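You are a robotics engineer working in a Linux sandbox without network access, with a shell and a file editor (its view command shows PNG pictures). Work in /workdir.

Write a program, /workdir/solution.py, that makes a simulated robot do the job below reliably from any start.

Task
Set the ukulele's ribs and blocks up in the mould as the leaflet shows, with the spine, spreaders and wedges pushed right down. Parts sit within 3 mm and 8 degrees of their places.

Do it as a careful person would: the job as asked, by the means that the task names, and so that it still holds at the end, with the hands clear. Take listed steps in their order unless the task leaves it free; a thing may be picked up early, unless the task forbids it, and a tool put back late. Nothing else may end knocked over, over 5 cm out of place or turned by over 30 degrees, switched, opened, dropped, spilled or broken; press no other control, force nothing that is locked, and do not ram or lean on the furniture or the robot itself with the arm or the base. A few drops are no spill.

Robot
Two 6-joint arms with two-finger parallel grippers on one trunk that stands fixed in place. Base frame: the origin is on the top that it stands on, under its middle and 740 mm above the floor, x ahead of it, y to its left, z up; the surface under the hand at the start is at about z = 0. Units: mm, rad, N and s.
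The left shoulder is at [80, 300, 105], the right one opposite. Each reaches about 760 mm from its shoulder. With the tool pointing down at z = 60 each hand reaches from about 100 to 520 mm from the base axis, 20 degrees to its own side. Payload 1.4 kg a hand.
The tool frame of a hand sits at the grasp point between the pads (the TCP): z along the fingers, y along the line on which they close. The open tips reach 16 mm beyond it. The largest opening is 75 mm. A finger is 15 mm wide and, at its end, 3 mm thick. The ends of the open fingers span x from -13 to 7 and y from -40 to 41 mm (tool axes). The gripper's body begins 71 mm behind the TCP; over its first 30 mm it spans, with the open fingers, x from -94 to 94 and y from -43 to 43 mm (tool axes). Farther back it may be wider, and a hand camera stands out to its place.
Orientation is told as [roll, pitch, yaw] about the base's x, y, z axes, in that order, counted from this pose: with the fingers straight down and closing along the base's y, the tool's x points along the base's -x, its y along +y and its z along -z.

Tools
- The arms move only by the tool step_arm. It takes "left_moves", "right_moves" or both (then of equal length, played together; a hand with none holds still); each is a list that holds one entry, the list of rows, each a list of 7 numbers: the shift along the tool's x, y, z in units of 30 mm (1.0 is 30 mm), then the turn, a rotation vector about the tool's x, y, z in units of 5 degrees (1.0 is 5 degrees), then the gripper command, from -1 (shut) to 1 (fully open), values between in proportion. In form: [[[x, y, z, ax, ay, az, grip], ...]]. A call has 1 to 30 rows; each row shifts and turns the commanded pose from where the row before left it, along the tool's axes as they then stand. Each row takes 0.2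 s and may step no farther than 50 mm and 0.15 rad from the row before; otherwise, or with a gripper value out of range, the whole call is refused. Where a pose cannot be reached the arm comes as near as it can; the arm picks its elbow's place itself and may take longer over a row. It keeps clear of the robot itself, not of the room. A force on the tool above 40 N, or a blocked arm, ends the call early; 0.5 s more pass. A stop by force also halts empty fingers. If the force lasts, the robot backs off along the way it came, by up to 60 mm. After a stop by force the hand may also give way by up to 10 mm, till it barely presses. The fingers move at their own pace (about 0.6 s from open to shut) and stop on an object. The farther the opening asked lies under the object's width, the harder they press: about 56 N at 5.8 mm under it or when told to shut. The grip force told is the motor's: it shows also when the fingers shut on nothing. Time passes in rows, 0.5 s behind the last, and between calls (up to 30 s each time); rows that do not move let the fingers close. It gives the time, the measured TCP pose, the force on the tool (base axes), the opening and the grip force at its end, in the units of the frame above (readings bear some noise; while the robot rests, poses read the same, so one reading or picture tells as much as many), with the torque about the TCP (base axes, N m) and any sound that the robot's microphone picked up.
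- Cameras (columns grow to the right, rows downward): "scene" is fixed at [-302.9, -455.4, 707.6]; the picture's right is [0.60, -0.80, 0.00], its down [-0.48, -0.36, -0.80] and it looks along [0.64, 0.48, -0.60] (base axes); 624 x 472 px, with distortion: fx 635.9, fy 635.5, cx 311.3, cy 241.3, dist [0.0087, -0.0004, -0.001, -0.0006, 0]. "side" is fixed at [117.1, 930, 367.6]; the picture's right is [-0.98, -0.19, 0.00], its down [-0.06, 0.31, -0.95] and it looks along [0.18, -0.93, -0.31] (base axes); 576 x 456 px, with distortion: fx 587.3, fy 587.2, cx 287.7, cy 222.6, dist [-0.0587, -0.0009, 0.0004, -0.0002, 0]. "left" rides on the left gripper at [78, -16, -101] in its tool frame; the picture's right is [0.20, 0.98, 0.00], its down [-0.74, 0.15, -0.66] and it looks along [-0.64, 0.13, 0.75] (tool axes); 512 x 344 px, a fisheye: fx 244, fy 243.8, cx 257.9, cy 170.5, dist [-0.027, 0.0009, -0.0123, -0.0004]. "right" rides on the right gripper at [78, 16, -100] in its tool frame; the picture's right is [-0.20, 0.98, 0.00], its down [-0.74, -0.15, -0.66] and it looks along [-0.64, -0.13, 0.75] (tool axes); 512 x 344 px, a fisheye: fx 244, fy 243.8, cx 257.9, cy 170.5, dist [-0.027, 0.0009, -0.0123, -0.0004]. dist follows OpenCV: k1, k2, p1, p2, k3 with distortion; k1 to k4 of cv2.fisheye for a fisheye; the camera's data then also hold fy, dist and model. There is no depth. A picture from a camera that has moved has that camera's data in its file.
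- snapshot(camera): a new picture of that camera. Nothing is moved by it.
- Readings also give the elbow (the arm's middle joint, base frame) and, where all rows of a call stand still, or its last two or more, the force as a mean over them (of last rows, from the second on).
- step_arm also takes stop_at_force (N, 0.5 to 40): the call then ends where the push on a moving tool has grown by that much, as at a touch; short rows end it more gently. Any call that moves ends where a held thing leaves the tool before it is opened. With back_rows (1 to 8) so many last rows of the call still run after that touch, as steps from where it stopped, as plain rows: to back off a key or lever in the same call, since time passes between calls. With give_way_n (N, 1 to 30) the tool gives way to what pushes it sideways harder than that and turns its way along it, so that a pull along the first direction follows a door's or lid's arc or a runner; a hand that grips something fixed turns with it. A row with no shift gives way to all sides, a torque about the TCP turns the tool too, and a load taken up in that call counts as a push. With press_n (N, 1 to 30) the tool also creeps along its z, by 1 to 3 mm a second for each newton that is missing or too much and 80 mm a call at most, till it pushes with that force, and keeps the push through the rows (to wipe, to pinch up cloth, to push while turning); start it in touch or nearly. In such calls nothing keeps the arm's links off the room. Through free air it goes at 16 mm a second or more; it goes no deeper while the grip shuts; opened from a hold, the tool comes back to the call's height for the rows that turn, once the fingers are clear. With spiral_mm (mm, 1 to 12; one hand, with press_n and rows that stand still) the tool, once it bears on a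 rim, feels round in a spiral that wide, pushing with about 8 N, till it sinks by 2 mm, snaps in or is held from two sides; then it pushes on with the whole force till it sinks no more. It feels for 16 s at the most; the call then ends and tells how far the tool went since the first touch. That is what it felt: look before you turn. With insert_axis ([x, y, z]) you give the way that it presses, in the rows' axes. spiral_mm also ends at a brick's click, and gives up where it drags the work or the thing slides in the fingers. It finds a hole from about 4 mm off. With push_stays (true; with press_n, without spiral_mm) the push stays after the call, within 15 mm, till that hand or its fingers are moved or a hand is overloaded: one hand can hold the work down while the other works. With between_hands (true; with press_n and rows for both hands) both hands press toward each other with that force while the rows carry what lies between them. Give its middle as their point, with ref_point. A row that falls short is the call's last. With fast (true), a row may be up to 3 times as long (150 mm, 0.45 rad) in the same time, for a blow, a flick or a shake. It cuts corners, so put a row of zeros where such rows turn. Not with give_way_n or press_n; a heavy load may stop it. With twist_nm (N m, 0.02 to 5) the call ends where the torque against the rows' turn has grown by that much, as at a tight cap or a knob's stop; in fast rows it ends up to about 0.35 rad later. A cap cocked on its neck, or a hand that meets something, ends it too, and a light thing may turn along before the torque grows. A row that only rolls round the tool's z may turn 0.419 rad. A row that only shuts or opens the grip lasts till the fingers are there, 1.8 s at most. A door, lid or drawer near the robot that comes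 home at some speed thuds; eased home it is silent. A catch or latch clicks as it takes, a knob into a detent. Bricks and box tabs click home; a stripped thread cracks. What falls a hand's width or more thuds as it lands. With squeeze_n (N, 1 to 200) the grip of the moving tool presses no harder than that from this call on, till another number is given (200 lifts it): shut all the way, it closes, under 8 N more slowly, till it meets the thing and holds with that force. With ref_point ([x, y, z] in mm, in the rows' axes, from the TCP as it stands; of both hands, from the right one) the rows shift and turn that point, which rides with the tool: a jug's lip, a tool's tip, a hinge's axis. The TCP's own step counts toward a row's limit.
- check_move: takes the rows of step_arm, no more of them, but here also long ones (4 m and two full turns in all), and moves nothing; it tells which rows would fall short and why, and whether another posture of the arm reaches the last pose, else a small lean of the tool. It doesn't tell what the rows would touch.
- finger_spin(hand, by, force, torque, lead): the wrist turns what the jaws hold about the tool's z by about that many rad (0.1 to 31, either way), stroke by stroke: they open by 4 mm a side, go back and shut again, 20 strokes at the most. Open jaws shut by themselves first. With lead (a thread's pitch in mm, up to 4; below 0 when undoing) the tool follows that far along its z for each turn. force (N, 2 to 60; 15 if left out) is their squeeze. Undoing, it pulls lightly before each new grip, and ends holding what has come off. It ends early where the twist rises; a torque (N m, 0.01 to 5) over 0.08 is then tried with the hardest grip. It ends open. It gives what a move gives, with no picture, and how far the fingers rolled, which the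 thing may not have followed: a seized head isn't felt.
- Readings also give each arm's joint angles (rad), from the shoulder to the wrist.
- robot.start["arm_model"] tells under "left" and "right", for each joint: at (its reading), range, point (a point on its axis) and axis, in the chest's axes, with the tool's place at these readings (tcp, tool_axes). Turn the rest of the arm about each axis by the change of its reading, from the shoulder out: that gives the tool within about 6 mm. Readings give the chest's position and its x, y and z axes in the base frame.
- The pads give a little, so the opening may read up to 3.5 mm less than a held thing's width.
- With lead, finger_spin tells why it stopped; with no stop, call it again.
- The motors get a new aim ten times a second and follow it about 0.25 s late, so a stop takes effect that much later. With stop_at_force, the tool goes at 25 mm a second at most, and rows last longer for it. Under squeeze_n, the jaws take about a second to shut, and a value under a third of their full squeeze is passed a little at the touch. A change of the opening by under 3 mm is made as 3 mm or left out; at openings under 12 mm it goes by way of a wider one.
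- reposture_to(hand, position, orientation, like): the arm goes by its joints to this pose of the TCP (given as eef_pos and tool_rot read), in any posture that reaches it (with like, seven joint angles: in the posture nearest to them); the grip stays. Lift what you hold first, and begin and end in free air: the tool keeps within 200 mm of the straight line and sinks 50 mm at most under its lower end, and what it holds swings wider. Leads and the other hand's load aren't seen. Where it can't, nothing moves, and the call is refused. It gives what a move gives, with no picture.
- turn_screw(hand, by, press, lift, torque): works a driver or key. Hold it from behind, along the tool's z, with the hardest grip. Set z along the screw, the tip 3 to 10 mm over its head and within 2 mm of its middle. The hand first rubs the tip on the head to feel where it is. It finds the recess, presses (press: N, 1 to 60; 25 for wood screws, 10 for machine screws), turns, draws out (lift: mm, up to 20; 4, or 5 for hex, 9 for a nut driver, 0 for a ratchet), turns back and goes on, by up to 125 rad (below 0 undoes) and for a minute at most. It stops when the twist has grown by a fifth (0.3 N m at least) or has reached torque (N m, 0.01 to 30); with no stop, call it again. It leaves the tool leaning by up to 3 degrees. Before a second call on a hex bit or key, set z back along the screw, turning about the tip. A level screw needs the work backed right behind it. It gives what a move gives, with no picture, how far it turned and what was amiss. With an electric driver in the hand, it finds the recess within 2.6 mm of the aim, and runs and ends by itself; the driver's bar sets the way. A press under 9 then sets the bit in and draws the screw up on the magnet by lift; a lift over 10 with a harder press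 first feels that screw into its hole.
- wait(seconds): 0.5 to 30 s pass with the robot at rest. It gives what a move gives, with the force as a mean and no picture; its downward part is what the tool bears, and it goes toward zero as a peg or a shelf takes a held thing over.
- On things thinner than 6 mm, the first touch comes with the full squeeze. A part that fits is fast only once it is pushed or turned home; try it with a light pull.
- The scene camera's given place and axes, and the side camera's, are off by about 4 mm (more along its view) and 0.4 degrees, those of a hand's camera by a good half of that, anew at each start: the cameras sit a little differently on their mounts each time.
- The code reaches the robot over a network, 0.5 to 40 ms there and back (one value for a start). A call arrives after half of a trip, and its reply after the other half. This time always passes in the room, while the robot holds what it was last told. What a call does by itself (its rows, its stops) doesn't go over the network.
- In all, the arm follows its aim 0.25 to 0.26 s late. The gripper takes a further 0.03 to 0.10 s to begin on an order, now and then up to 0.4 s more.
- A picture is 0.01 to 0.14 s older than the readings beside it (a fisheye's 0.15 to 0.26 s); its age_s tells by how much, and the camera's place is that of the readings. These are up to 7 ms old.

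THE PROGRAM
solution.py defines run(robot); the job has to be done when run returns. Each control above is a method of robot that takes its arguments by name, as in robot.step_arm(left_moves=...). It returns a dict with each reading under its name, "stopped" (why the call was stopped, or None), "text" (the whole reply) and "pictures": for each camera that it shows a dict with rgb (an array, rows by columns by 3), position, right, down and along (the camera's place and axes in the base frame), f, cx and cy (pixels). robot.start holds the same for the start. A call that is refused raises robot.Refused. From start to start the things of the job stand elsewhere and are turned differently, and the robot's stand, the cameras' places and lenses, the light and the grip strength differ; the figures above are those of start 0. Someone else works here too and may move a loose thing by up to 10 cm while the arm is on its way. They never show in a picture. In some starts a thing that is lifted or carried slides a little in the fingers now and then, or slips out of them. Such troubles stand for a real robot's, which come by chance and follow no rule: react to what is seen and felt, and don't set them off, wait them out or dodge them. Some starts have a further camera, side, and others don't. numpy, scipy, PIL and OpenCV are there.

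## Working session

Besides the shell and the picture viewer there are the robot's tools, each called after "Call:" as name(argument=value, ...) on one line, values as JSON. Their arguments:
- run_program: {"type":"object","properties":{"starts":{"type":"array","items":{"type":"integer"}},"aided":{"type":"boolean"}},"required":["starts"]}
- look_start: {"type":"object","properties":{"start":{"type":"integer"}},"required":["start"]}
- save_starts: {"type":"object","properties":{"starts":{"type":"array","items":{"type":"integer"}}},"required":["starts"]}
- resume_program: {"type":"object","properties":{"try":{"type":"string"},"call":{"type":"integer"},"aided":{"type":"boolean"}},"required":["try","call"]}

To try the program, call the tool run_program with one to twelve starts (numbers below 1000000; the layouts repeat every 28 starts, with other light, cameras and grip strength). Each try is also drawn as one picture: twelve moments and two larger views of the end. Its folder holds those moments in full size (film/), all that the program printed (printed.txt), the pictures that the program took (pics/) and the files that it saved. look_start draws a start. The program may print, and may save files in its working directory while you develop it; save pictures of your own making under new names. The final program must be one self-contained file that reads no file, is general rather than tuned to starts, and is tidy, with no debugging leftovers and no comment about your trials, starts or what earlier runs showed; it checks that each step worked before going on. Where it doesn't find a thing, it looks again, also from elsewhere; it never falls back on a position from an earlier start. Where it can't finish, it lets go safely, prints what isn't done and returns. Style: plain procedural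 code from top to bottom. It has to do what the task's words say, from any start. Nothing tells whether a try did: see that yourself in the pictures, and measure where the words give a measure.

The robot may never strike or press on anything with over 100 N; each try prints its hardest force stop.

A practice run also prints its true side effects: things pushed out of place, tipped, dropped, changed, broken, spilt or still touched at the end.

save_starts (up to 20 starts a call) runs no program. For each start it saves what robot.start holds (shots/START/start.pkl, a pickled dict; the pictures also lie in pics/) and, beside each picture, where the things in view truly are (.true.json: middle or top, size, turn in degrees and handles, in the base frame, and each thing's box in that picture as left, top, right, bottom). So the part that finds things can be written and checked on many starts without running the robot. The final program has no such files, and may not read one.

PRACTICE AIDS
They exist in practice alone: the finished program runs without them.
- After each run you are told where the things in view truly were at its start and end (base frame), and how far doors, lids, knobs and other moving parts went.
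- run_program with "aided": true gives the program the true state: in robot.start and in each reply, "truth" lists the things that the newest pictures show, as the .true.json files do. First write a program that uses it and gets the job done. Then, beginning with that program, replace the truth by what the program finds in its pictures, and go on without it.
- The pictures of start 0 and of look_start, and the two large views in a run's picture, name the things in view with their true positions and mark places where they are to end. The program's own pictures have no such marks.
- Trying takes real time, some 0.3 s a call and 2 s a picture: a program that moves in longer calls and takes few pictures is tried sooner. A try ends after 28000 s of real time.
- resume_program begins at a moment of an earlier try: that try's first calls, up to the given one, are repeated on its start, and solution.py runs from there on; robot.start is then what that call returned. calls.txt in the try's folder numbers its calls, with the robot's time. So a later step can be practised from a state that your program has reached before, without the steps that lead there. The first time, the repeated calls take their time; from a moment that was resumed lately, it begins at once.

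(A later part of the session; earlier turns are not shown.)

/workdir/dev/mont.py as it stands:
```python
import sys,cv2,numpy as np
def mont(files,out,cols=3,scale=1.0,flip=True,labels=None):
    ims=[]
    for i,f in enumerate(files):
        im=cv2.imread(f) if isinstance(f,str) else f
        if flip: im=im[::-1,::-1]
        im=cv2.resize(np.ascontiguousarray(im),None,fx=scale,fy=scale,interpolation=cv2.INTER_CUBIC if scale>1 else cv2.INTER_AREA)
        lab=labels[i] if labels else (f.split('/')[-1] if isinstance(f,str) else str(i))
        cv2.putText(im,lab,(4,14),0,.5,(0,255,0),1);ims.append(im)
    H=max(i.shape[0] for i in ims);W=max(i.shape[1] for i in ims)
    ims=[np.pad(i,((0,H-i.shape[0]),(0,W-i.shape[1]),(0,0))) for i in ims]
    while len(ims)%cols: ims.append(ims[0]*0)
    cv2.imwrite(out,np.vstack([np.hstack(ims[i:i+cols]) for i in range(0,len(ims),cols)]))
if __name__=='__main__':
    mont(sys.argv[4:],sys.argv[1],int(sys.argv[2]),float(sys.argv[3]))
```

```bash
cd /workdir; P=runs/060_start202/pics; L=($(ls $P | grep png | sort -n)); echo ${#L[@]}; echo ${L[@]:135:70}; awk '$2>530 && $2<760 && $4=="snapshot"{printf "%s:%s ", $1,$2}' runs/060_start202/calls.txt
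```

```text
537
394_left.png 396_left.png 400_left.png 402_left.png 404_left.png 406_left.png 408_left.png 410_left.png 412_left.png 416_left.png 419_left.png 422_left.png 424_left.png 426_left.png 428_left.png 430_left.png 434_left.png 437_left.png 439_left.png 441_left.png 443_left.png 445_left.png 447_left.png 451_left.png 455_left.png 457_left.png 459_left.png 461_left.png 463_left.png 465_left.png 469_left.png 472_left.png 474_left.png 476_left.png 478_left.png 480_left.png 482_left.png 487_left.png 490_left.png 492_left.png 494_left.png 496_left.png 498_left.png 500_left.png 504_left.png 508_left.png 510_left.png 512_left.png 515_left.png 517_left.png 519_left.png 521_left.png 523_left.png 525_left.png 527_left.png 531_left.png 533_left.png 535_left.png 537_left.png 539_left.png 541_left.png 543_left.png 547_left.png 550_left.png 553_left.png 555_left.png 557_left.png 559_left.png 561_left.png 565_left.png
299:531.0 302:533.9 304:535.5 306:537.2 308:539.5 311:542.5 313:544.6 316:547.8 318:549.5 320:551.1 322:553.3 324:555.1 326:558.0 330:564.0 333:569.7 335:571.5 337:573.3 339:576.0 341:579.0 345:585.2 348:588.7 350:591.8 352:593.5 354:595.0 356:598.0 360:603.6 362:606.2 364:607.7 366:609.3 368:610.7 370:612.5 372:614.4 376:621.9 379:625.8 381:627.3 383:628.8 385:630.2 387:632.1 389:633.9 393:640.8 396:644.6 398:646.1 400:647.6 402:649.2 404:651.0 406:652.9 410:659.9 413:663.5 415:665.1 417:666.6 419:668.1 421:669.8 423:671.6 427:678.8 430:682.5 432:683.8 434:685.3 436:686.6 438:688.2 440:690.0 444:697.0 447:700.8 449:702.2 451:703.6 453:705.1 455:706.8 457:708.7 461:715.9 465:724.4 467:727.9 469:733.5 471:735.1 473:736.6 475:738.2 477:740.1 479:742.1 481:744.0 483:746.5 487:752.2 489:754.7 491:756.1 493:757.3 495:758.7 
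```

```bash
cd /workdir; P=runs/060_start202/pics; L=($(ls $P | grep png | sort -n)); echo ${L[@]:118:20}; python3 dev/mont.py /tmp/m202.png 4 0.8 $(for k in 126 128 130 132 133 135 137 138 140 141 142 143 144 146 149 150; do echo $P/${L[$k]}; done)
```

```text
351_left.png 354_left.png 356_left.png 358_left.png 360_left.png 362_left.png 364_left.png 369_left.png 372_left.png 374_left.png 376_left.png 378_left.png 380_left.png 384_left.png 387_left.png 389_left.png 391_left.png 394_left.png 396_left.png 400_left.png
```

View /tmp/m202.png

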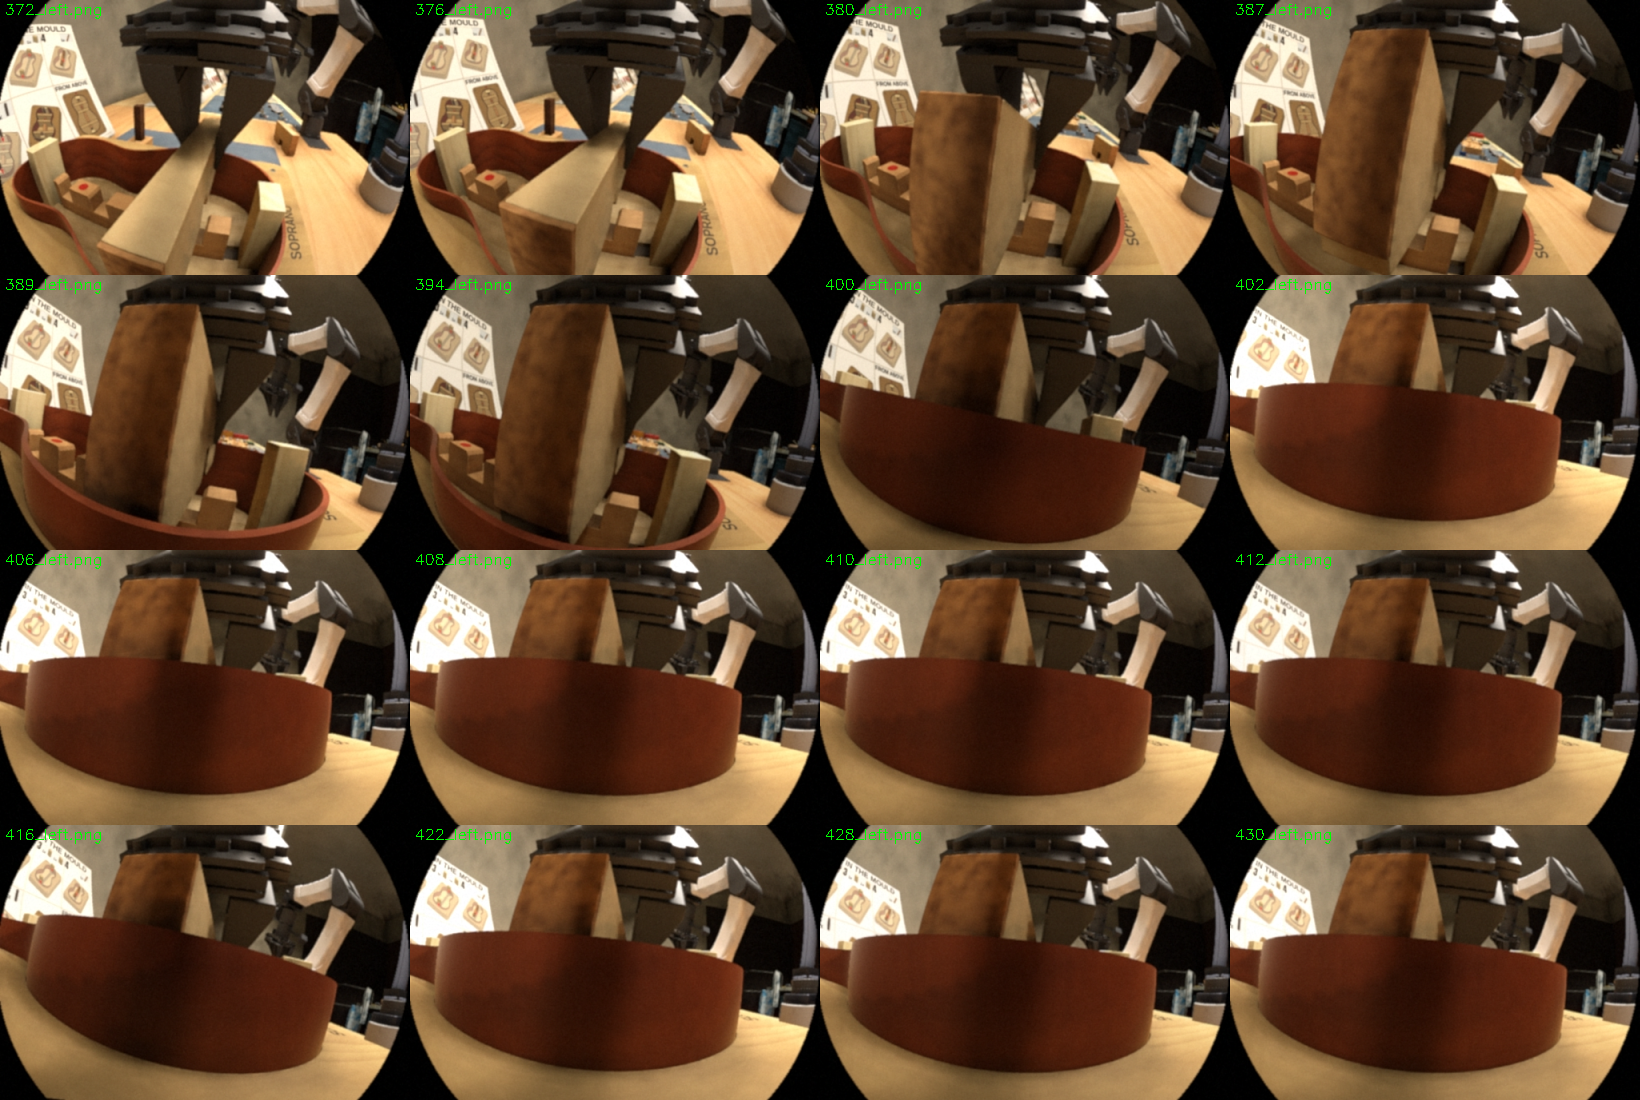

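```bash
cd /workdir; P=runs/060_start202/pics; L=($(ls $P | grep png | sort -n)); python3 dev/mont.py /tmp/m202.png 4 0.8 $(for k in $(seq 110 129); do echo $P/${L[$k]}; done)
```

```text
(no output)
```

View /tmp/m202.png

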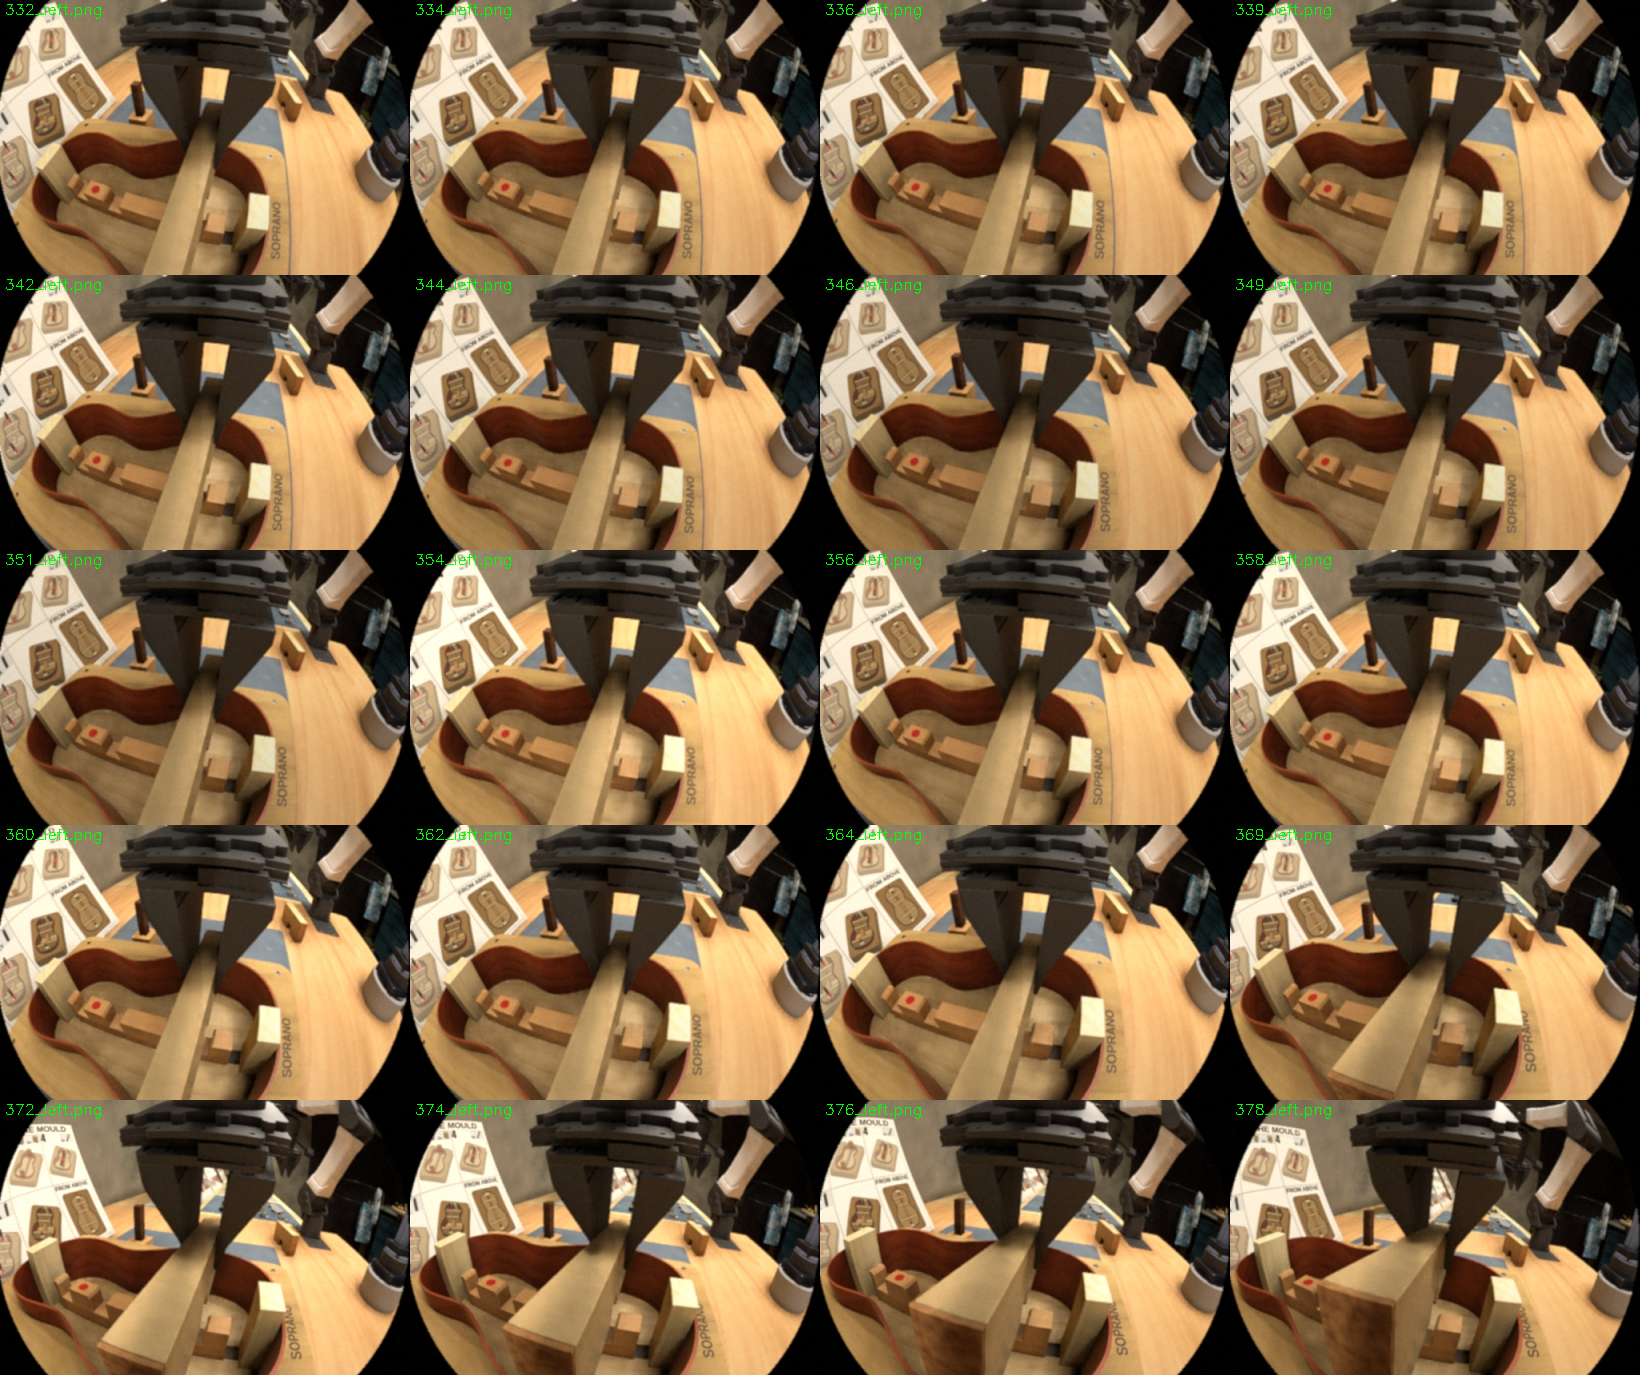

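```bash
cd /workdir; cmp solution.py dev/final_060.py && echo same; wc -l src/*.py; ls runs | tail -15
```

```text
same
    20 src/00_head.py
    69 src/10_geometry.py
   263 src/20_shapes.py
   267 src/30_vision.py
   186 src/40_arm.py
   275 src/50_motion.py
   232 src/60_looking.py
   207 src/65_finding.py
   291 src/70_planning.py
   161 src/75_handling.py
   156 src/80_seating.py
    90 src/90_job.py
  2217 total
057_start194
058_start156
059_start156
060_start196
060_start197
060_start201
060_start202
060_start203
060_start205
060_start209
060_start212
060_start214
060_start216
060_start219
060_start222
```

```bash
cd /workdir; cat src/80_seating.py
```

```text
# ---------------------------------------------------------------------------------------------
# Seating a part
#
# The fits are closer than the arm can aim. So a part meets a narrow opening leaning and a little
# aside, dips its lowest corner in, is pushed sideways against the walls, and is then set upright.
# ---------------------------------------------------------------------------------------------

RIB_TOP = MOULD_FLOOR + RIB_HEIGHT
SPINE_TOP = GROOVE_FLOOR + SPINE[Z]
PLACE_TOLERANCE = np.array([2.9, 2.9, 2.3, 0.1, 0.1, 0.1])
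DISTURBED = np.array([6.0, 6.0, 5.0, 0.04, 0.04, 0.04])
SECOND_TRIES = 1.2 * np.array([(0, 0), (0, 1), (0, -1), (1, 1), (-1, -1), (0, 0)])
PRESS = 12.0


def new_gate(rim, corner, aside=(0, 0), lean=(0, 0), pushes=(), tolerance=1.0, feeler=None,
             depth=2.0, bearing=0.7):
    """A rim that the part's corner has to pass by some depth: how far aside and with what roll
    and pitch it comes, the forces (each with its point) that it is then pushed with while it
    bears down, and one that keeps it against a wall on the way down."""
    return SimpleNamespace(rise=rim - corner[Z], corner=np.array(corner), aside=np.array(aside),
                           lean=np.radians(lean), pushes=pushes, tolerance=tolerance,
                           feeler=feeler, depth=depth, bearing=bearing)


def gates(job, part):
    """The rims that the part meets on its way down, from the top."""
    x, y, z = middle = part.goal[:3, 3]
    length, thickness, _ = np.ptp(part.shape.points, axis=0)
    side, out = np.sign(y), np.sign(x)
    if part.kind == "rib":
        tail, waist = (-length / 2, 0, z), (0, 30 * side, MOULD_TOP)
        if len(assembly(job)) == 1:
            return [new_gate(MOULD_TOP, tail, (1.5, -3 * side), (0, -2), [((-2, 0), waist)])]
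        return [new_gate(RIB_TOP, tail, (2.2, 4 * side), (4 * side, -2), tolerance=1.5),
                new_gate(MOULD_TOP, tail, (2.2, 2.2 * side), (4 * side, -2),
                         [((-2, 0), tail), ((-2, -2 * side), waist)])]
    if part.kind == "block":
        corner = (x - out * thickness / 2, -length / 2, z)
        return [new_gate(RIB_TOP, corner, (-5 * out, 2), (3, -6 * out), tolerance=2.5),
                new_gate(MOULD_FLOOR, corner, (-0.5 * out, 2.5), (3, -6 * out),
                         [((-2.5 * out, -2.5), corner)], 1.3, (1.2 * out, 0, -1.5))]
    if part.kind == "spine":
        edge = -thickness / 2
        return [new_gate(MOULD_FLOOR, (x - length / 2, edge, z), (2.5, 2.5), (9, -0.5),
                         [((0, -2), (-40, edge, z)), ((-3, -3), (0, edge, z))], 1.2, bearing=1.5)]
    if part.kind == "spreader":
        bar = z + SPREADER_NOTCH[1]
        end, edge = (x, -length / 2, bar), (x - thickness / 2, 0, bar)
        return [new_gate(RIB_TOP, middle, tolerance=1.2, depth=4.0),
                new_gate(RIB_TOP, end, (0, 1.0), (np.degrees(7 / length), 0), [((0, -2), end)], 2.0,
                         (0, 1.2, -0.5)),
                new_gate(SPINE_TOP, edge, (1.8, 0), (0, -7), [((-2, 0), edge)], 1.3)]
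    corner = (x, -thickness / 2, z)
    return [new_gate(GROOVE_FLOOR + BLOCK_HEIGHT, middle, (-4 * out, 0), tolerance=2.5),
            new_gate(SPINE_TOP, corner, (0.5 * out, 2), (6, -3 * out), tolerance=1.5,
                     feeler=(1.2 * out, 0, -0.5)),
            new_gate(MOULD_FLOOR, corner, (0, 2.2), (11, 0), [((0, -3), corner)], 1.5)]


def leaning(goal, gate, aside, rise):
    turn = spin(X, gate.lean[0]) @ spin(Y, gate.lean[1])
    return shift(*aside, rise) @ shift(*gate.corner) @ turn @ shift(*-gate.corner) @ goal


def pass_gate(job, arm, goal, gate, aside, vigour):
    """Try once to take the held part past a rim; say whether it went."""
    def corner_rise():
        watch(job, arm, touching=True)
        return displacement(arm.held.pose, goal, gate.corner)[Z]

    low = max(gate.rise - gate.depth - 4, 0.0)
    above, below = (leaning(goal, gate, aside, rise) for rise in (gate.rise + 3.5, low))
    steer(job, arm, above, gate.corner + [*aside, gate.rise], gate.tolerance)
    if gate.feeler:
        push(job, arm, above, below, gate.feeler, gate.corner)
    else:
        bring_to(job, arm, below)
    rise = corner_rise()
    if not gate.pushes:
        return rise < gate.rise - gate.depth
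    if rise > gate.rise - 0.5:
        push(job, arm, below, below, (0, 0, -2), gate.corner)
        rise = corner_rise()
    eased, dipped = (leaning(goal, gate, (0, 0), z) for z in (max(rise - 1, low), low))
    for force, point in gate.pushes:
        sideways = vigour * np.array(force)
        push(job, arm, eased, eased, (*sideways, -gate.bearing), point)
    push(job, arm, eased, dipped, (*sideways, -1.5), point)
    push(job, arm, dipped, shift(z=low) @ goal, (*0.7 * sideways, -3), point)
    rise = corner_rise()
    off = displacement(arm.held.pose, goal, goal[:3, 3])
    return (rise < gate.rise - gate.depth and off[Z] < max(low - 2.5, 3)
            and np.abs(off[:2][sideways != 0]).max() < 5)


def in_place(pose, goal, allowance=1.0):
    return (np.abs(displacement(pose, goal, goal[:3, 3])) < allowance * PLACE_TOLERANCE).all()


def seat(job, arm, goal):
    """Take the held part down past each rim, and press it home."""
    part, middle = arm.held, goal[:3, 3]
    for gate in gates(job, part):
        for count, offset in enumerate(SECOND_TRIES):
            if pass_gate(job, arm, goal, gate, gate.aside + offset, 1 + count / 4):
                break
            rise = displacement(part.pose, goal, gate.corner)[Z]
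            back_off(job, arm, max(gate.rise + 7 - rise, 4))
        else:
            raise Setback("it does not go into its place")
    push(job, arm, shift(z=part.pose[Z, 3] - middle[Z]) @ goal, goal, (0, 0, -3), middle)
    outward = 5 * np.sign(middle[Y])
    for press in (PRESS, 2 * PRESS):
        push(job, arm, goal, goal, (0, outward, -press / (1 + abs(outward) / 2)), middle)
        push(job, arm, goal, goal, (0, 0, -1), middle)
        watch(job, arm, touching=True)
        if in_place(part.pose, goal):
            return
    if not in_place(shift(z=-4) @ part.pose, goal):
        raise Setback("it does not go right down")


def check_seated(job, arm, part, goal, found):
    """Confirm, from other places if need be, that the part stands where it was set. The more
    views it takes, the harder it is to measure, and the more is allowed for that."""
    views, hiding = [], blockers(job, part)
    while not (found.quality > 0.38 and in_place(found.pose, goal, 1 + 0.13 * len(views))):
        if len(views) == 3:
            part.pose, part.seated = found.pose, False
            if found.quality < 0.42:
                lose(part)
            raise Setback(f"the {part.name} is not in its place")
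        views.append(look_at(job, arm, apply(goal, part.shape.points[::10]), earlier=views))
        astray = fit_widely(views[-1], part.shape, goal, DISTURBED, goal, hiding)
        fits = [fit(views, part.shape, pose, JUST_LET_GO, blockers=hiding)
                for pose in (goal, found.pose, astray.pose)]
        found = max(fits, key=lambda each: each.quality + 0.08 * in_place(each.pose, goal))
    part.pose, part.seated = upright(found.pose, goal[Z, 3]), True


def over_mould(place):
    return place is not None and (np.abs(place[:2]) < MOULD_HALF).all()


def check_assembly(job):
    """Look whether all that was set or let go in the mould is in its place."""
    arm = min(job.arms, key=lambda arm: arm.parked)
    parts = [part for part in job.parts if part is not arm.held
             and over_mould(part.last_place if part.pose is None else part.pose[:3, 3])]
    if parts:
        view = look_at(job, arm, np.vstack([apply(p.goal, p.shape.points[::25]) for p in parts]))
        for part in parts:
            found = fit_widely(view, part.shape, part.goal, DISTURBED, part.goal,
                               blockers(job, part))
            check_seated(job, arm, part, part.goal, found)
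```

```bash
cd /workdir; cat src/75_handling.py src/90_job.py
```

```text
# ---------------------------------------------------------------------------------------------
# Taking, carrying and letting go
# ---------------------------------------------------------------------------------------------

FRESH_GRIP = np.array([2.0, 0.4, 0.8, 0.006, 0.005, 0.04])
FIRM_GRIP = np.array([0.3, 0.2, 0.3, 0.002, 0.002, 0.003])
SLIPPED_GRIP = np.array([4.0, 0.4, 5.0, 0.008, 0.08, 0.02])
JUST_LET_GO = np.array([2.0, 2.0, 2.0, 0.02, 0.02, 0.02])
PAD_GIVE = 0.9


def set_fingers(job, arm, opening):
    arm.grip = grip_value(opening)
    send(job, arm, [present_command(arm)] * 3)


def back_off(job, arm, distance, sidling=False):
    """Draw the hand up by a distance, or as far as its joints allow."""
    poses = np.array([backed_off(where_is(arm), d, sidling) for d in np.linspace(distance, 0, 9)])
    in_reach = joint_room(arm, joints_for(arm, poses @ inverse(arm.trim))) > 0.002
    glide(job, arm, poses[in_reach.argmax()], 6.0)


def stand_back(job, arm):
    """Take this hand away from what the other one holds."""
    arm.held = None
    set_fingers(job, arm, arm.opening + 14)
    glide(job, arm, where_is(arm) @ shift(z=-STANDOFF), 6.0)
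    park(job, arm)


def approach(job, part, plan):
    """Bring the open fingers round the part, looking on the way."""
    def aim(distance):
        return backed_off(part.pose @ plan.hold, distance, plan.sidling)

    arm = plan.arm
    take_turn(job, arm)
    arm.grip = grip_value(plan.opening)
    above = joints_for(arm, aim(rise_to_clear(job, part, part.pose)))
    for joints in (raised(arm, above), above):
        if np.abs(joints - arm.joints).max() > 0.05:
            travel(job, arm, joints)
            check_places(job, look(job, arm))
    glide(job, arm, aim(STANDOFF - 15))
    found = sight(job, look(job, arm), part)
    if found.quality < 0.3:
        lose(part)
        raise Setback("it is not under the hand")
    part.pose = found.pose
    if room_along(obstacles(job, arm, [part]), way_in(aim(0), 20, plan.sidling), plan.opening) < 0:
        raise Setback("there is no room for the fingers")
    glide(job, arm, aim(STANDOFF - 22), 4.0)
    for tolerance in (4, 7):
        glide(job, arm, aim(0), 4.0)
        if norm((where_is(arm) - aim(0))[:3, 3]) < tolerance:
            return
    raise Setback("the fingers did not get round it")


def take(job, part, plan):
    """Grip the part, measure how it lies in the hand while it still rests, and lift it."""
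    arm = plan.arm
    part.tried.append(plan)
    approach(job, part, plan)
    set_fingers(job, arm, 0.0)
    too_wide = arm.opening + PAD_GIVE - plan.width
    if not -1.3 < too_wide < (1.0 if part.kind == "wedge" else 2.0):
        crosswise = part.kind == "wedge" and min(WEDGE) - 3 < arm.opening < max(WEDGE)
        set_fingers(job, arm, plan.opening)
        if crosswise:
            part.pose = part.pose @ spin(Z, np.pi / 2)
        else:
            lose(part)
        raise Setback("the fingers did not close on it as they should")
    off = untwist(inverse(part.pose @ plan.hold) @ where_is(arm)) * [1, 0, 1, 0, 1, 0]
    arm.held, arm.in_hand = part, inverse(plan.hold @ twist(off))
    view = look(job, arm, touching=True)
    found = fit_widely(view, part.shape, part.pose, FRESH_GRIP, view.tool, blockers(job, part))
    part.pose, part.plan, arm.in_hand = found.pose, plan, inverse(view.tool) @ found.pose
    if other_arm(job, arm).held is part:
        stand_back(job, other_arm(job, arm))
    back_off(job, arm, rise_to_clear(job, part, part.pose), plan.sidling)
    watch(job, arm)


def watch(job, arm, touching=False):
    """Look where the held part is, and notice if it has slid in the fingers."""
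    part, view = arm.held, look(job, arm, touching)
    if arm.opening < 0.4:
        raise Setback("it has slipped out of the fingers")
    hiding = blockers(job, part)
    firm = fit([view], part.shape, part.pose, FIRM_GRIP, view.tool, hiding, (1.0, 0.8))
    slid = fit_widely(view, part.shape, part.pose, SLIPPED_GRIP, view.tool, hiding, 0.45)
    if slid.count > 30 and slid.quality > max(firm.quality + 0.1, 0.4):
        part.pose, arm.in_hand = slid.pose, inverse(view.tool) @ slid.pose


def hand_over(job, part):
    """Hold the part upright in the air, and take it from above with the other hand."""
    arm = part.plan.arm
    travel(job, arm, joints_for(arm, part.plan.target @ inverse(arm.in_hand)))
    watch(job, arm)
    take(job, part, plan_move(job, part))


def bring_to(job, arm, pose):
    """Move the held part straight to a pose."""
    glide(job, arm, pose @ inverse(arm.in_hand), 4.0)


def displacement(pose, goal, point):
    """The shift and turn, in the mould's axes, of the point of a part that goal puts at point."""
    return untwist(shift(*-point) @ pose @ inverse(goal) @ shift(*point))


def steer(job, arm, pose, point, tolerance):
    """Bring the held part to a pose, until the camera shows this point of it in its place."""
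    for _ in range(4):
        bring_to(job, arm, pose)
        watch(job, arm)
        off = displacement(arm.held.pose, pose, point)
        if np.abs(off[:2]).max() < tolerance and abs(off[Z]) < 3:
            break


def push(job, arm, start, end, force, point):
    """Lead the held part from one pose to another while it pushes at a point with a force."""
    poses = np.vstack([[start] * 3, between(start, end, 3.0)])
    path = joints_for(arm, poses @ inverse(arm.trim @ arm.in_hand))
    follow(job, arm, path, deflection(arm, path[-1], force, point))
    arm.held.pose = where_is(arm) @ arm.in_hand


def carry_over(job, arm, target):
    part = arm.held
    hover = shift(z=rise_to_clear(job, part, target)) @ target
    travel(job, arm, joints_for(arm, hover @ inverse(arm.in_hand)))
    watch(job, arm)


def let_go(job, arm):
    """Open the fingers and draw them up; give the part's pose as it then shows."""
    part, arm.held = arm.held, None
    set_fingers(job, arm, arm.opening + 9)
    back_off(job, arm, STANDOFF)
    return fit_widely(look(job, arm), part.shape, part.pose, JUST_LET_GO, part.pose,
                      blockers(job, part))


def put_down(job, arm, spot):
    """Set the held part down on the table."""
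    part = arm.held
    carry_over(job, arm, spot)
    steer(job, arm, shift(z=8) @ spot, spot[:3, 3], 3.0)
    push(job, arm, shift(z=8) @ spot, shift(z=-1) @ spot, (0, 0, -2), spot[:3, 3])
    part.pose = resting_like(part.pose, spot)
    found = let_go(job, arm)
    part.pose = resting_like(found.pose, spot)
    if found.quality < 0.3:
        lose(part)
# ---------------------------------------------------------------------------------------------
# The job
# ---------------------------------------------------------------------------------------------

ATTEMPTS = 8


def empty_hands(job):
    for arm in job.arms:
        if arm.held is not None:
            put_down(job, arm, resting_place(job, arm))


def advance(job, part):
    """Take the part, unless a hand has it already, and bring it to its place or a stopover."""
    if not is_held(job, part):
        empty_hands(job)
        if part.pose is None:
            find_again(job, part)
        take(job, part, plan_move(job, part))
    if fallen(part.plan.source) and not fallen(part.plan.target):
        hand_over(job, part)
    arm, target = part.plan.arm, part.plan.target
    if over_mould(target[:3, 3]):
        carry_over(job, arm, target)
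        seat(job, arm, target)
        check_seated(job, arm, part, target, let_go(job, arm))
    else:
        put_down(job, arm, target)


def recover(job):
    """Get the hands clear after a setback. What they hold is put down to be gripped anew, except
    an upright wedge, which hardly stands by itself."""
    arm, other = sorted(job.arms, key=lambda arm: (arm.held is None, arm.parked))
    part = arm.held
    if part is not None:
        part.pose = where_is(arm) @ arm.in_hand
        slipped = arm.opening < 0.4 or "left the tool" in str(job.reply["stopped"])
        if not other.parked:
            stand_back(job, other)
        if slipped:
            arm.held = None
            lose(part)
    if arm.held is not None:
        back_off(job, arm, max(rise_to_clear(job, part, part.pose) - STANDOFF / 2, 10))
        if part.kind != "wedge" or fallen(part.plan.source):
            empty_hands(job)
    elif where_is(arm)[Z, 3] < ABOVE_PARTS + FINGERTIP:
        back_off(job, arm, 30)


def assemble(job):
    """Set the parts up in their order, going back to any that turns out to have left its place."""
    while loose := [part for part in job.parts if not part.seated]:
        part = loose[0]
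        if part.attempts == ATTEMPTS:
            raise Setback(f"the {part.name} could not be set in its place")
        part.attempts += 1
        try:
            advance(job, part)
            if len(loose) == 1 and part.seated:
                check_assembly(job)
        except Setback as setback:
            print(f"Trouble while setting the {part.name}: {setback}.")
            for remedy in (recover, check_assembly):
                with contextlib.suppress(Setback):
                    remedy(job)


def withdraw(job):
    """Set down whatever is still held, and park both hands."""
    with contextlib.suppress(Setback):
        empty_hands(job)
    for arm in job.arms:
        with contextlib.suppress(Setback):
            park(job, arm)


def run(robot):
    job = new_job(robot)
    try:
        set_out(job)
        find_missing(job, survey(job, 5))
        assemble(job)
    except Setback as setback:
        print(f"Stopping: {setback}.")
    withdraw(job)
    undone = [part.name for part in job.parts if not part.seated]
    print("Not done: " + ", ".join(undone) if undone else "All parts are in their places.")
```

```bash
cd /workdir; cat src/70_planning.py
```

```text
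# ---------------------------------------------------------------------------------------------
# Choosing a hand and a grip
# ---------------------------------------------------------------------------------------------

STANDOFF = 45.0
TILTS = np.radians([0, *np.outer([8, 16, 24, 28, 32, 36, 40, 44], [1, -1]).ravel()])
LEAST_ROOM = 2.0
PAD = 7.0
AWKWARD = 6.0
PUT_DOWN_SIDE = 305.0
HANDOVER_HEIGHTS = (100.0, 170.0)
MUCH_THE_SAME = np.array([40.0, 40.0, 40.0, 0.3, 0.3, 0.3])

# Where one hand can hold a part and leave room for the other: how far from the part's middle
# along its length, and to which end the back of the hand points.
SPARE_ENDS = {"block": [(-26, 1)], "wedge": [(-23, 1)], "spine": [(46, 1), (-77, -1)],
              "spreader": [(38, 1), (-38, -1)]}


def handles(part):
    """Where the part can be taken: a frame on its top with y across it, the width there, the
    depths to which the fingertips may reach, and a cost."""
    length, thickness, height = np.ptp(part.shape.points, axis=0)
    if part.kind == "rib":
        line = rib_line(np.sign(part.goal[Y, 3]), RIB_THICKNESS / 2)
        for k in range(30, 45):
            heading = np.arctan2(*(line[k + 1] - line[k - 1])[::-1])
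            yield (shift(*line[k], height) @ spin(Z, heading), RIB_THICKNESS, (14, 12),
                   0.15 * abs(k - 38))
    elif part.kind in ("block", "wedge"):
        across_mould = part.kind == "block"
        for turned, width, span in ((True, length, thickness), (False, thickness, length)):
            for x in (0, -3, 3, *[4 - span / 2, span / 2 - 4] * bool(span > 20)):
                yield (shift(z=height) @ spin(Z, turned * np.pi / 2) @ shift(x), width,
                       (34, 28, 22, 16, 11), 3 * (turned != across_mould) + 0.1 * abs(x))
    else:
        for x in (0, -12, 12, -23, 23, -30, 30) if part.kind == "spreader" else (-4, -12, -20, -30):
            yield shift(x, 0, height), thickness, (26, 22, 18, 14, 11), 0.04 * abs(x)


def fallen_handles(part, pose, for_handover):
    """The handles of a part that lies like this, each with x to the back of the hand."""
    size, up = np.ptp(part.shape.points, axis=0), np.round(pose[Z, :3])
    lengthwise, height = np.eye(3)[size.argmax()], np.abs(up) @ size
    anywhere = itertools.product(np.linspace(-1, 1, 5) * (size.max() / 2 - 8), (1, -1))
    for off, way in SPARE_ENDS[part.kind] if for_handover else anywhere:
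        across = np.cross(up, way * lengthwise)
        place = [0, 0, size[Z] / 2] + up * height / 2 + off * lengthwise
        yield (frame(np.column_stack([way * lengthwise, across, up]), place),
               np.abs(across) @ size, (height - 3, height - 5), 0.01 * abs(off))


def grips(part, source, target):
    """The tool's poses in the part's frame for a carry between such poses, with their widths
    and costs. They keep the part off the hand's body and camera."""
    if fallen(source):
        places = fallen_handles(part, source, not fallen(target))
    else:
        places = ((top @ turn, *rest) for top, *rest in handles(part)
                  for turn in (np.eye(4), HALF_TURN))
    options = [(top @ DOWN @ shift(z=depth - PAD) @ spin(Y, tilt) @ shift(z=PAD - FINGERTIP),
                width, cost + 4 * tilt ** 2 + 25 / depth)
               for top, width, depths, cost in places for tilt in TILTS for depth in depths]
    holds, widths, costs = (np.array(column) for column in zip(*options))
    in_hand = apply(inverse(holds), part.shape.points[::4])
    free = np.all([(in_hand @ planes[:, :3].T + planes[:, 3]).max(-1).min(-1) > LEAST_ROOM
                   for _, planes in hand_hulls(0)[-2:]], 0)
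    return holds[free], widths[free], costs[free]


def backed_off(tools, distance, sidling=False):
    """The tool poses drawn straight up. Close to its own foot an arm cannot do that, and has to
    sidle: it draws a tilted tool mostly sideways, and turns it upright on the way."""
    if not sidling:
        return shift(z=distance) @ tools
    away = unit(-tools[..., :3, Z] * [1, 1, 0]) * 0.8 + [0, 0, 0.45]
    righting = -0.0045 * np.sign(tools[..., Z, X])
    return frame(np.eye(3), distance * away) @ tools @ spin(Y, distance * righting)


def way_in(tool, distance, sidling=False):
    """Poses on the tool's way to this pose from a distance."""
    return np.array([backed_off(tool, d, sidling) for d in (distance, distance / 2, 14, 6, 0)])


def awkwardness(arm, tools, distance, sidling=False):
    """A cost for working at these tool poses and backing off; infinite if out of reach."""
    joints = joints_for(arm, np.stack([tools, backed_off(tools, distance, sidling)]))
    room = joint_room(arm, joints).min(0)
    stretch = np.nan_to_num(joints[..., 2]).min(0)
    from_body = body_room(arm, joints).min(0)
    cost = (10 * np.maximum(0, 0.15 - room) + 3 * np.maximum(0, 0.8 - stretch)
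            + 0.08 * np.maximum(0, LIKELY_FREE - from_body))
    return np.where((room > 0.03) & (from_body > -10), cost, np.inf)


def taking_costs(job, arm, part, source, holds):
    """The awkwardness of taking the part at source by each hold, and whether to sidle."""
    tools, lift = source @ holds, rise_to_clear(job, part, source)
    straight, sidling = awkwardness(arm, tools, lift), awkwardness(arm, tools, lift, True) + 2
    sidling[(np.abs(tools[..., Z, X]) < 0.2) | (lift > STANDOFF) | (part.kind == "wedge")] = np.inf
    return np.minimum(straight, sidling), sidling < straight


def seating_costs(job, arm, part, target, holds):
    """For each hold, a cost for how near its limits the arm comes while the part leans at the
    rims above the target; infinite if it cannot lean that far."""
    if not over_mould(target[:3, 3]):
        return 0.0
    poses = np.array([leaning(target, gate, gate.aside, gate.rise + rise)
                      for gate in gates(job, part) for rise in (7, -gate.depth - 4)])
    room = joint_room(arm, joints_for(arm, poses[:, None] @ holds)).min(0)
    return np.where(room > 0.02, 100 * np.maximum(0, 0.035 - room), np.inf)


def repeating_costs(arm, part, source, target, holds):
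    """For each hold, a cost for how like the earlier tries it is at either end of the carry, so
    that what has failed is not just done again."""
    def likeness_to(before, pose):
        return np.exp(-((untwist(inverse(before) @ pose @ holds) / MUCH_THE_SAME) ** 2).sum(1))

    plans = [plan for plan in part.tried if plan.arm is arm]
    taking = sum(likeness_to(plan.source @ plan.hold, source) for plan in plans)
    placing = sum(likeness_to(plan.target @ plan.hold, target) for plan in plans)
    return 0.5 * (taking ** 2 + placing ** 2)


def room_along(points, tools, opening):
    """The hand's least clearance at these poses."""
    return min(clearance(points, tool, opening, enough=8.0) for tool in tools)


def tightness(room):
    return np.inf if room < LEAST_ROOM else 0.06 * max(0, 6 - room) ** 2


def rise_to_clear(job, part, pose):
    """How far the part has to be above this pose to be clear of the mould and all in it."""
    edges = apply(pose, part.shape.points)
    around = np.vstack([apply(thing.pose, thing.shape.skin) for thing in assembly(job)])
    near = cKDTree(edges[:, :2]).query(around[:, :2], distance_upper_bound=15)[0] < 15
    return max(STANDOFF, around[near, Z].max(initial=0) + 10 - edges[:, Z].min())


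def plan_carry(job, part, source, errands):
    """The cheapest way for one hand to take the part at source and bring it to a target.
    An errand is a hand with a target."""
    holds, widths, costs = grips(part, source, errands[0][1])
    lift, rise = (rise_to_clear(job, part, pose) for pose in (source, errands[0][1]))
    held_out = is_held(job, part) and source is part.pose
    options = []
    for arm, target in errands:
        if held_out and arm.held is part:
            continue
        taking, sidling = taking_costs(job, arm, part, source, holds)
        total = (costs + taking + awkwardness(arm, target @ holds, rise)
                 + seating_costs(job, arm, part, target, holds)
                 + repeating_costs(arm, part, source, target, holds))
        options += [SimpleNamespace(arm=arm, hold=holds[k], width=widths[k], cost=total[k],
                                    sidling=sidling[k], source=source, target=target)
                    for k in np.flatnonzero(np.isfinite(total))]
    scenes = {arm.name: [obstacles(job, arm, [part], parked) for parked in (not held_out, True)]
              for arm in job.arms}
    best, least = None, np.inf
    for plan in sorted(options, key=lambda plan: plan.cost):
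        if plan.cost >= least:
            break
        (now, then), load = scenes[plan.arm.name], (part.shape, inverse(plan.hold))
        taking = way_in(source @ plan.hold, lift, plan.sidling)
        placing = way_in(plan.target @ plan.hold, rise)
        plan.cost += tightness(min(room_along(then, placing, plan.width + gap) for gap in (8, 0)))
        if plan.cost >= least or plan.sidling and clearance(now, taking[0], plan.width, load) < 6:
            continue
        plan.cost, plan.opening = min(
            (plan.cost + tightness(room_along(now, taking, plan.width + gap)) + 0.05 * (20 - gap),
             plan.width + gap) for gap in (20, 14, 9))
        for tools in [taking] if held_out else [taking, placing]:
            plan.cost += crampedness(job, plan.arm, tools) if plan.cost < least else 0.0
        if plan.cost < least:
            best, least = plan, plan.cost
    return best


def goal_poses(part):
    return [part.goal, part.goal @ HALF_TURN][:1 + part.reversible]


def free_spots(job, part, pose):
    """Poses in which the part could stand, or lie as at this pose, well clear of all else."""
    x, y, yaw = job.chance.uniform([-280, -290, -np.pi], [130, 290, np.pi], (3000, 3)).T
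    posture = shift(*-pose[:2, 3]) @ pose if fallen(pose) else np.eye(4)
    spots = (shift(x, y) @ spin(Z, yaw) @ posture)[x > job.arms[0].base[X, 3] + 130]
    points = np.vstack([obstacles(job, arm, [part], other_parked=True) for arm in job.arms])
    standing = cKDTree(points[points[:, Z] < ABOVE_PARTS, :2])
    outlines = apply(spots, part.shape.points[::12])[..., :2]
    clear = standing.query(outlines, distance_upper_bound=25)[0].min(1) > 25
    return spots[clear & (np.abs(outlines[..., Y]).max(1) < PUT_DOWN_SIDE)][:250]


def resting_place(job, arm):
    """A free spot at which the hand can set down what it holds."""
    spots, hold = free_spots(job, arm.held, arm.held.plan.source), inverse(arm.in_hand)
    costs = awkwardness(arm, spots @ hold, STANDOFF)
    points = obstacles(job, arm)
    for spot in spots[np.argsort(costs)[:np.isfinite(costs).sum()]]:
        tools = way_in(spot @ hold, STANDOFF)
        if room_along(points, tools, arm.opening + 9) > 6 and crampedness(job, arm, tools) == 0:
            return spot
    raise Setback("there is no free place to put it down")


def tightness_at(points, tools):
    return np.array([tightness(room_along(points, [tool], 26)) for tool in tools])


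def receiving_costs(job, arm, part, spots, other_hand):
    """For each spot, a rough cost of taking the part there from the other hand, whose points are
    given in the part's frame, and bringing it to its goal, by a stopover if need be."""
    holds, _, costs = (column[::3] for column in grips(part, part.goal, part.goal))
    points = obstacles(job, arm, [part], other_parked=True)
    onward = [awkwardness(arm, goal @ holds, 70.0) + tightness_at(points, goal @ holds)
              for goal in goal_poses(part)]
    costs = costs + tightness_at(other_hand, holds) + np.minimum(np.min(onward, 0), 2 * AWKWARD)
    return (costs + awkwardness(arm, spots[:, None] @ holds, STANDOFF)).min(1)


def handovers(job, part):
    """Errands in which one hand holds a fallen part upright in the air for the other."""
    spots = free_spots(job, part, part.goal)
    spots = shift(z=job.chance.uniform(*HANDOVER_HEIGHTS, len(spots))) @ spots
    holds, widths, costs = grips(part, part.pose, part.goal)
    hand = by_height(hand_points(holds[0], widths[0]))
    totals = [(costs + awkwardness(arm, spots[:, None] @ holds, STANDOFF)).min(1)
              + receiving_costs(job, other_arm(job, arm), part, spots, hand) for arm in job.arms]
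    return [(arm, spots[k]) for arm, total in zip(job.arms, totals)
            for k in np.argsort(total)[:4] if total[k] < np.min(totals) + 3]


def usable_holds(job, arm, part):
    """Some of the holds by which the hand has room to take the part, and their rough costs."""
    holds, widths, costs = grips(part, part.pose, part.pose)
    tools, points = part.pose @ holds, obstacles(job, arm, [part], other_parked=True)
    costs = (costs + taking_costs(job, arm, part, part.pose, holds)[0]
             + 0.5 * np.maximum(0, BARELY_FREE - body_room(arm, joints_for(arm, tools))))
    for k in np.flatnonzero(np.isfinite(costs)):
        costs[k] += tightness(room_along(points, [tools[k]], widths[k] + 9))
    usable = np.flatnonzero(np.isfinite(costs))
    usable = usable[::len(usable) // 200 + 1]
    return holds[usable], costs[usable]


def stopovers(job, part, errands):
    """Free spots, the likeliest to suit both a first and a second carry first."""
    spots = free_spots(job, part, part.pose)
    first, second = np.full((2, len(spots)), np.inf)
    for arm in job.arms:
        holds, costs = usable_holds(job, arm, part)
        if arm.held is None and len(holds):
            there = costs + awkwardness(arm, spots[:, None] @ holds, STANDOFF)
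            first = np.minimum(first, there.min(1))
        holds, _, costs = (column[::4] for column in grips(part, part.pose, part.pose))
        there = costs + awkwardness(arm, spots[:, None] @ holds, STANDOFF)
        for goal in (target for hand, target in errands if hand is arm):
            second = np.minimum(second, (there + awkwardness(arm, goal @ holds, 70.0)).min(1))
    return spots[np.argsort(first + second)]


def relays(job, part, errands):
    """Plans for carrying the part to a stopover, each with the cost of the carry on from there."""
    for spot in stopovers(job, part, errands)[:12]:
        second = plan_carry(job, part, spot, errands)
        first = second and plan_carry(job, part, part.pose, [(arm, spot) for arm in job.arms])
        if first:
            first.cost += second.cost + 1
            yield first


def plan_move(job, part):
    """Plan the part's next carry: to its goal, or to the other hand if it has fallen over, or,
    where no one grip suits both ends of the way, to a place on the table."""
    lying = fallen(part.pose)
    errands = handovers(job, part) if lying else list(itertools.product(job.arms, goal_poses(part)))
    if not errands:
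        raise Setback("there is no place where the hands can meet")
    direct = plan_carry(job, part, part.pose, errands)
    plans = [direct] if direct else []
    if (lying or part.kind != "wedge") and not (direct and direct.cost < AWKWARD):
        plans += itertools.islice(relays(job, part, errands), 3)
    if not plans:
        raise Setback("no hand can take it and reach its place")
    return min(plans, key=lambda plan: plan.cost)
```

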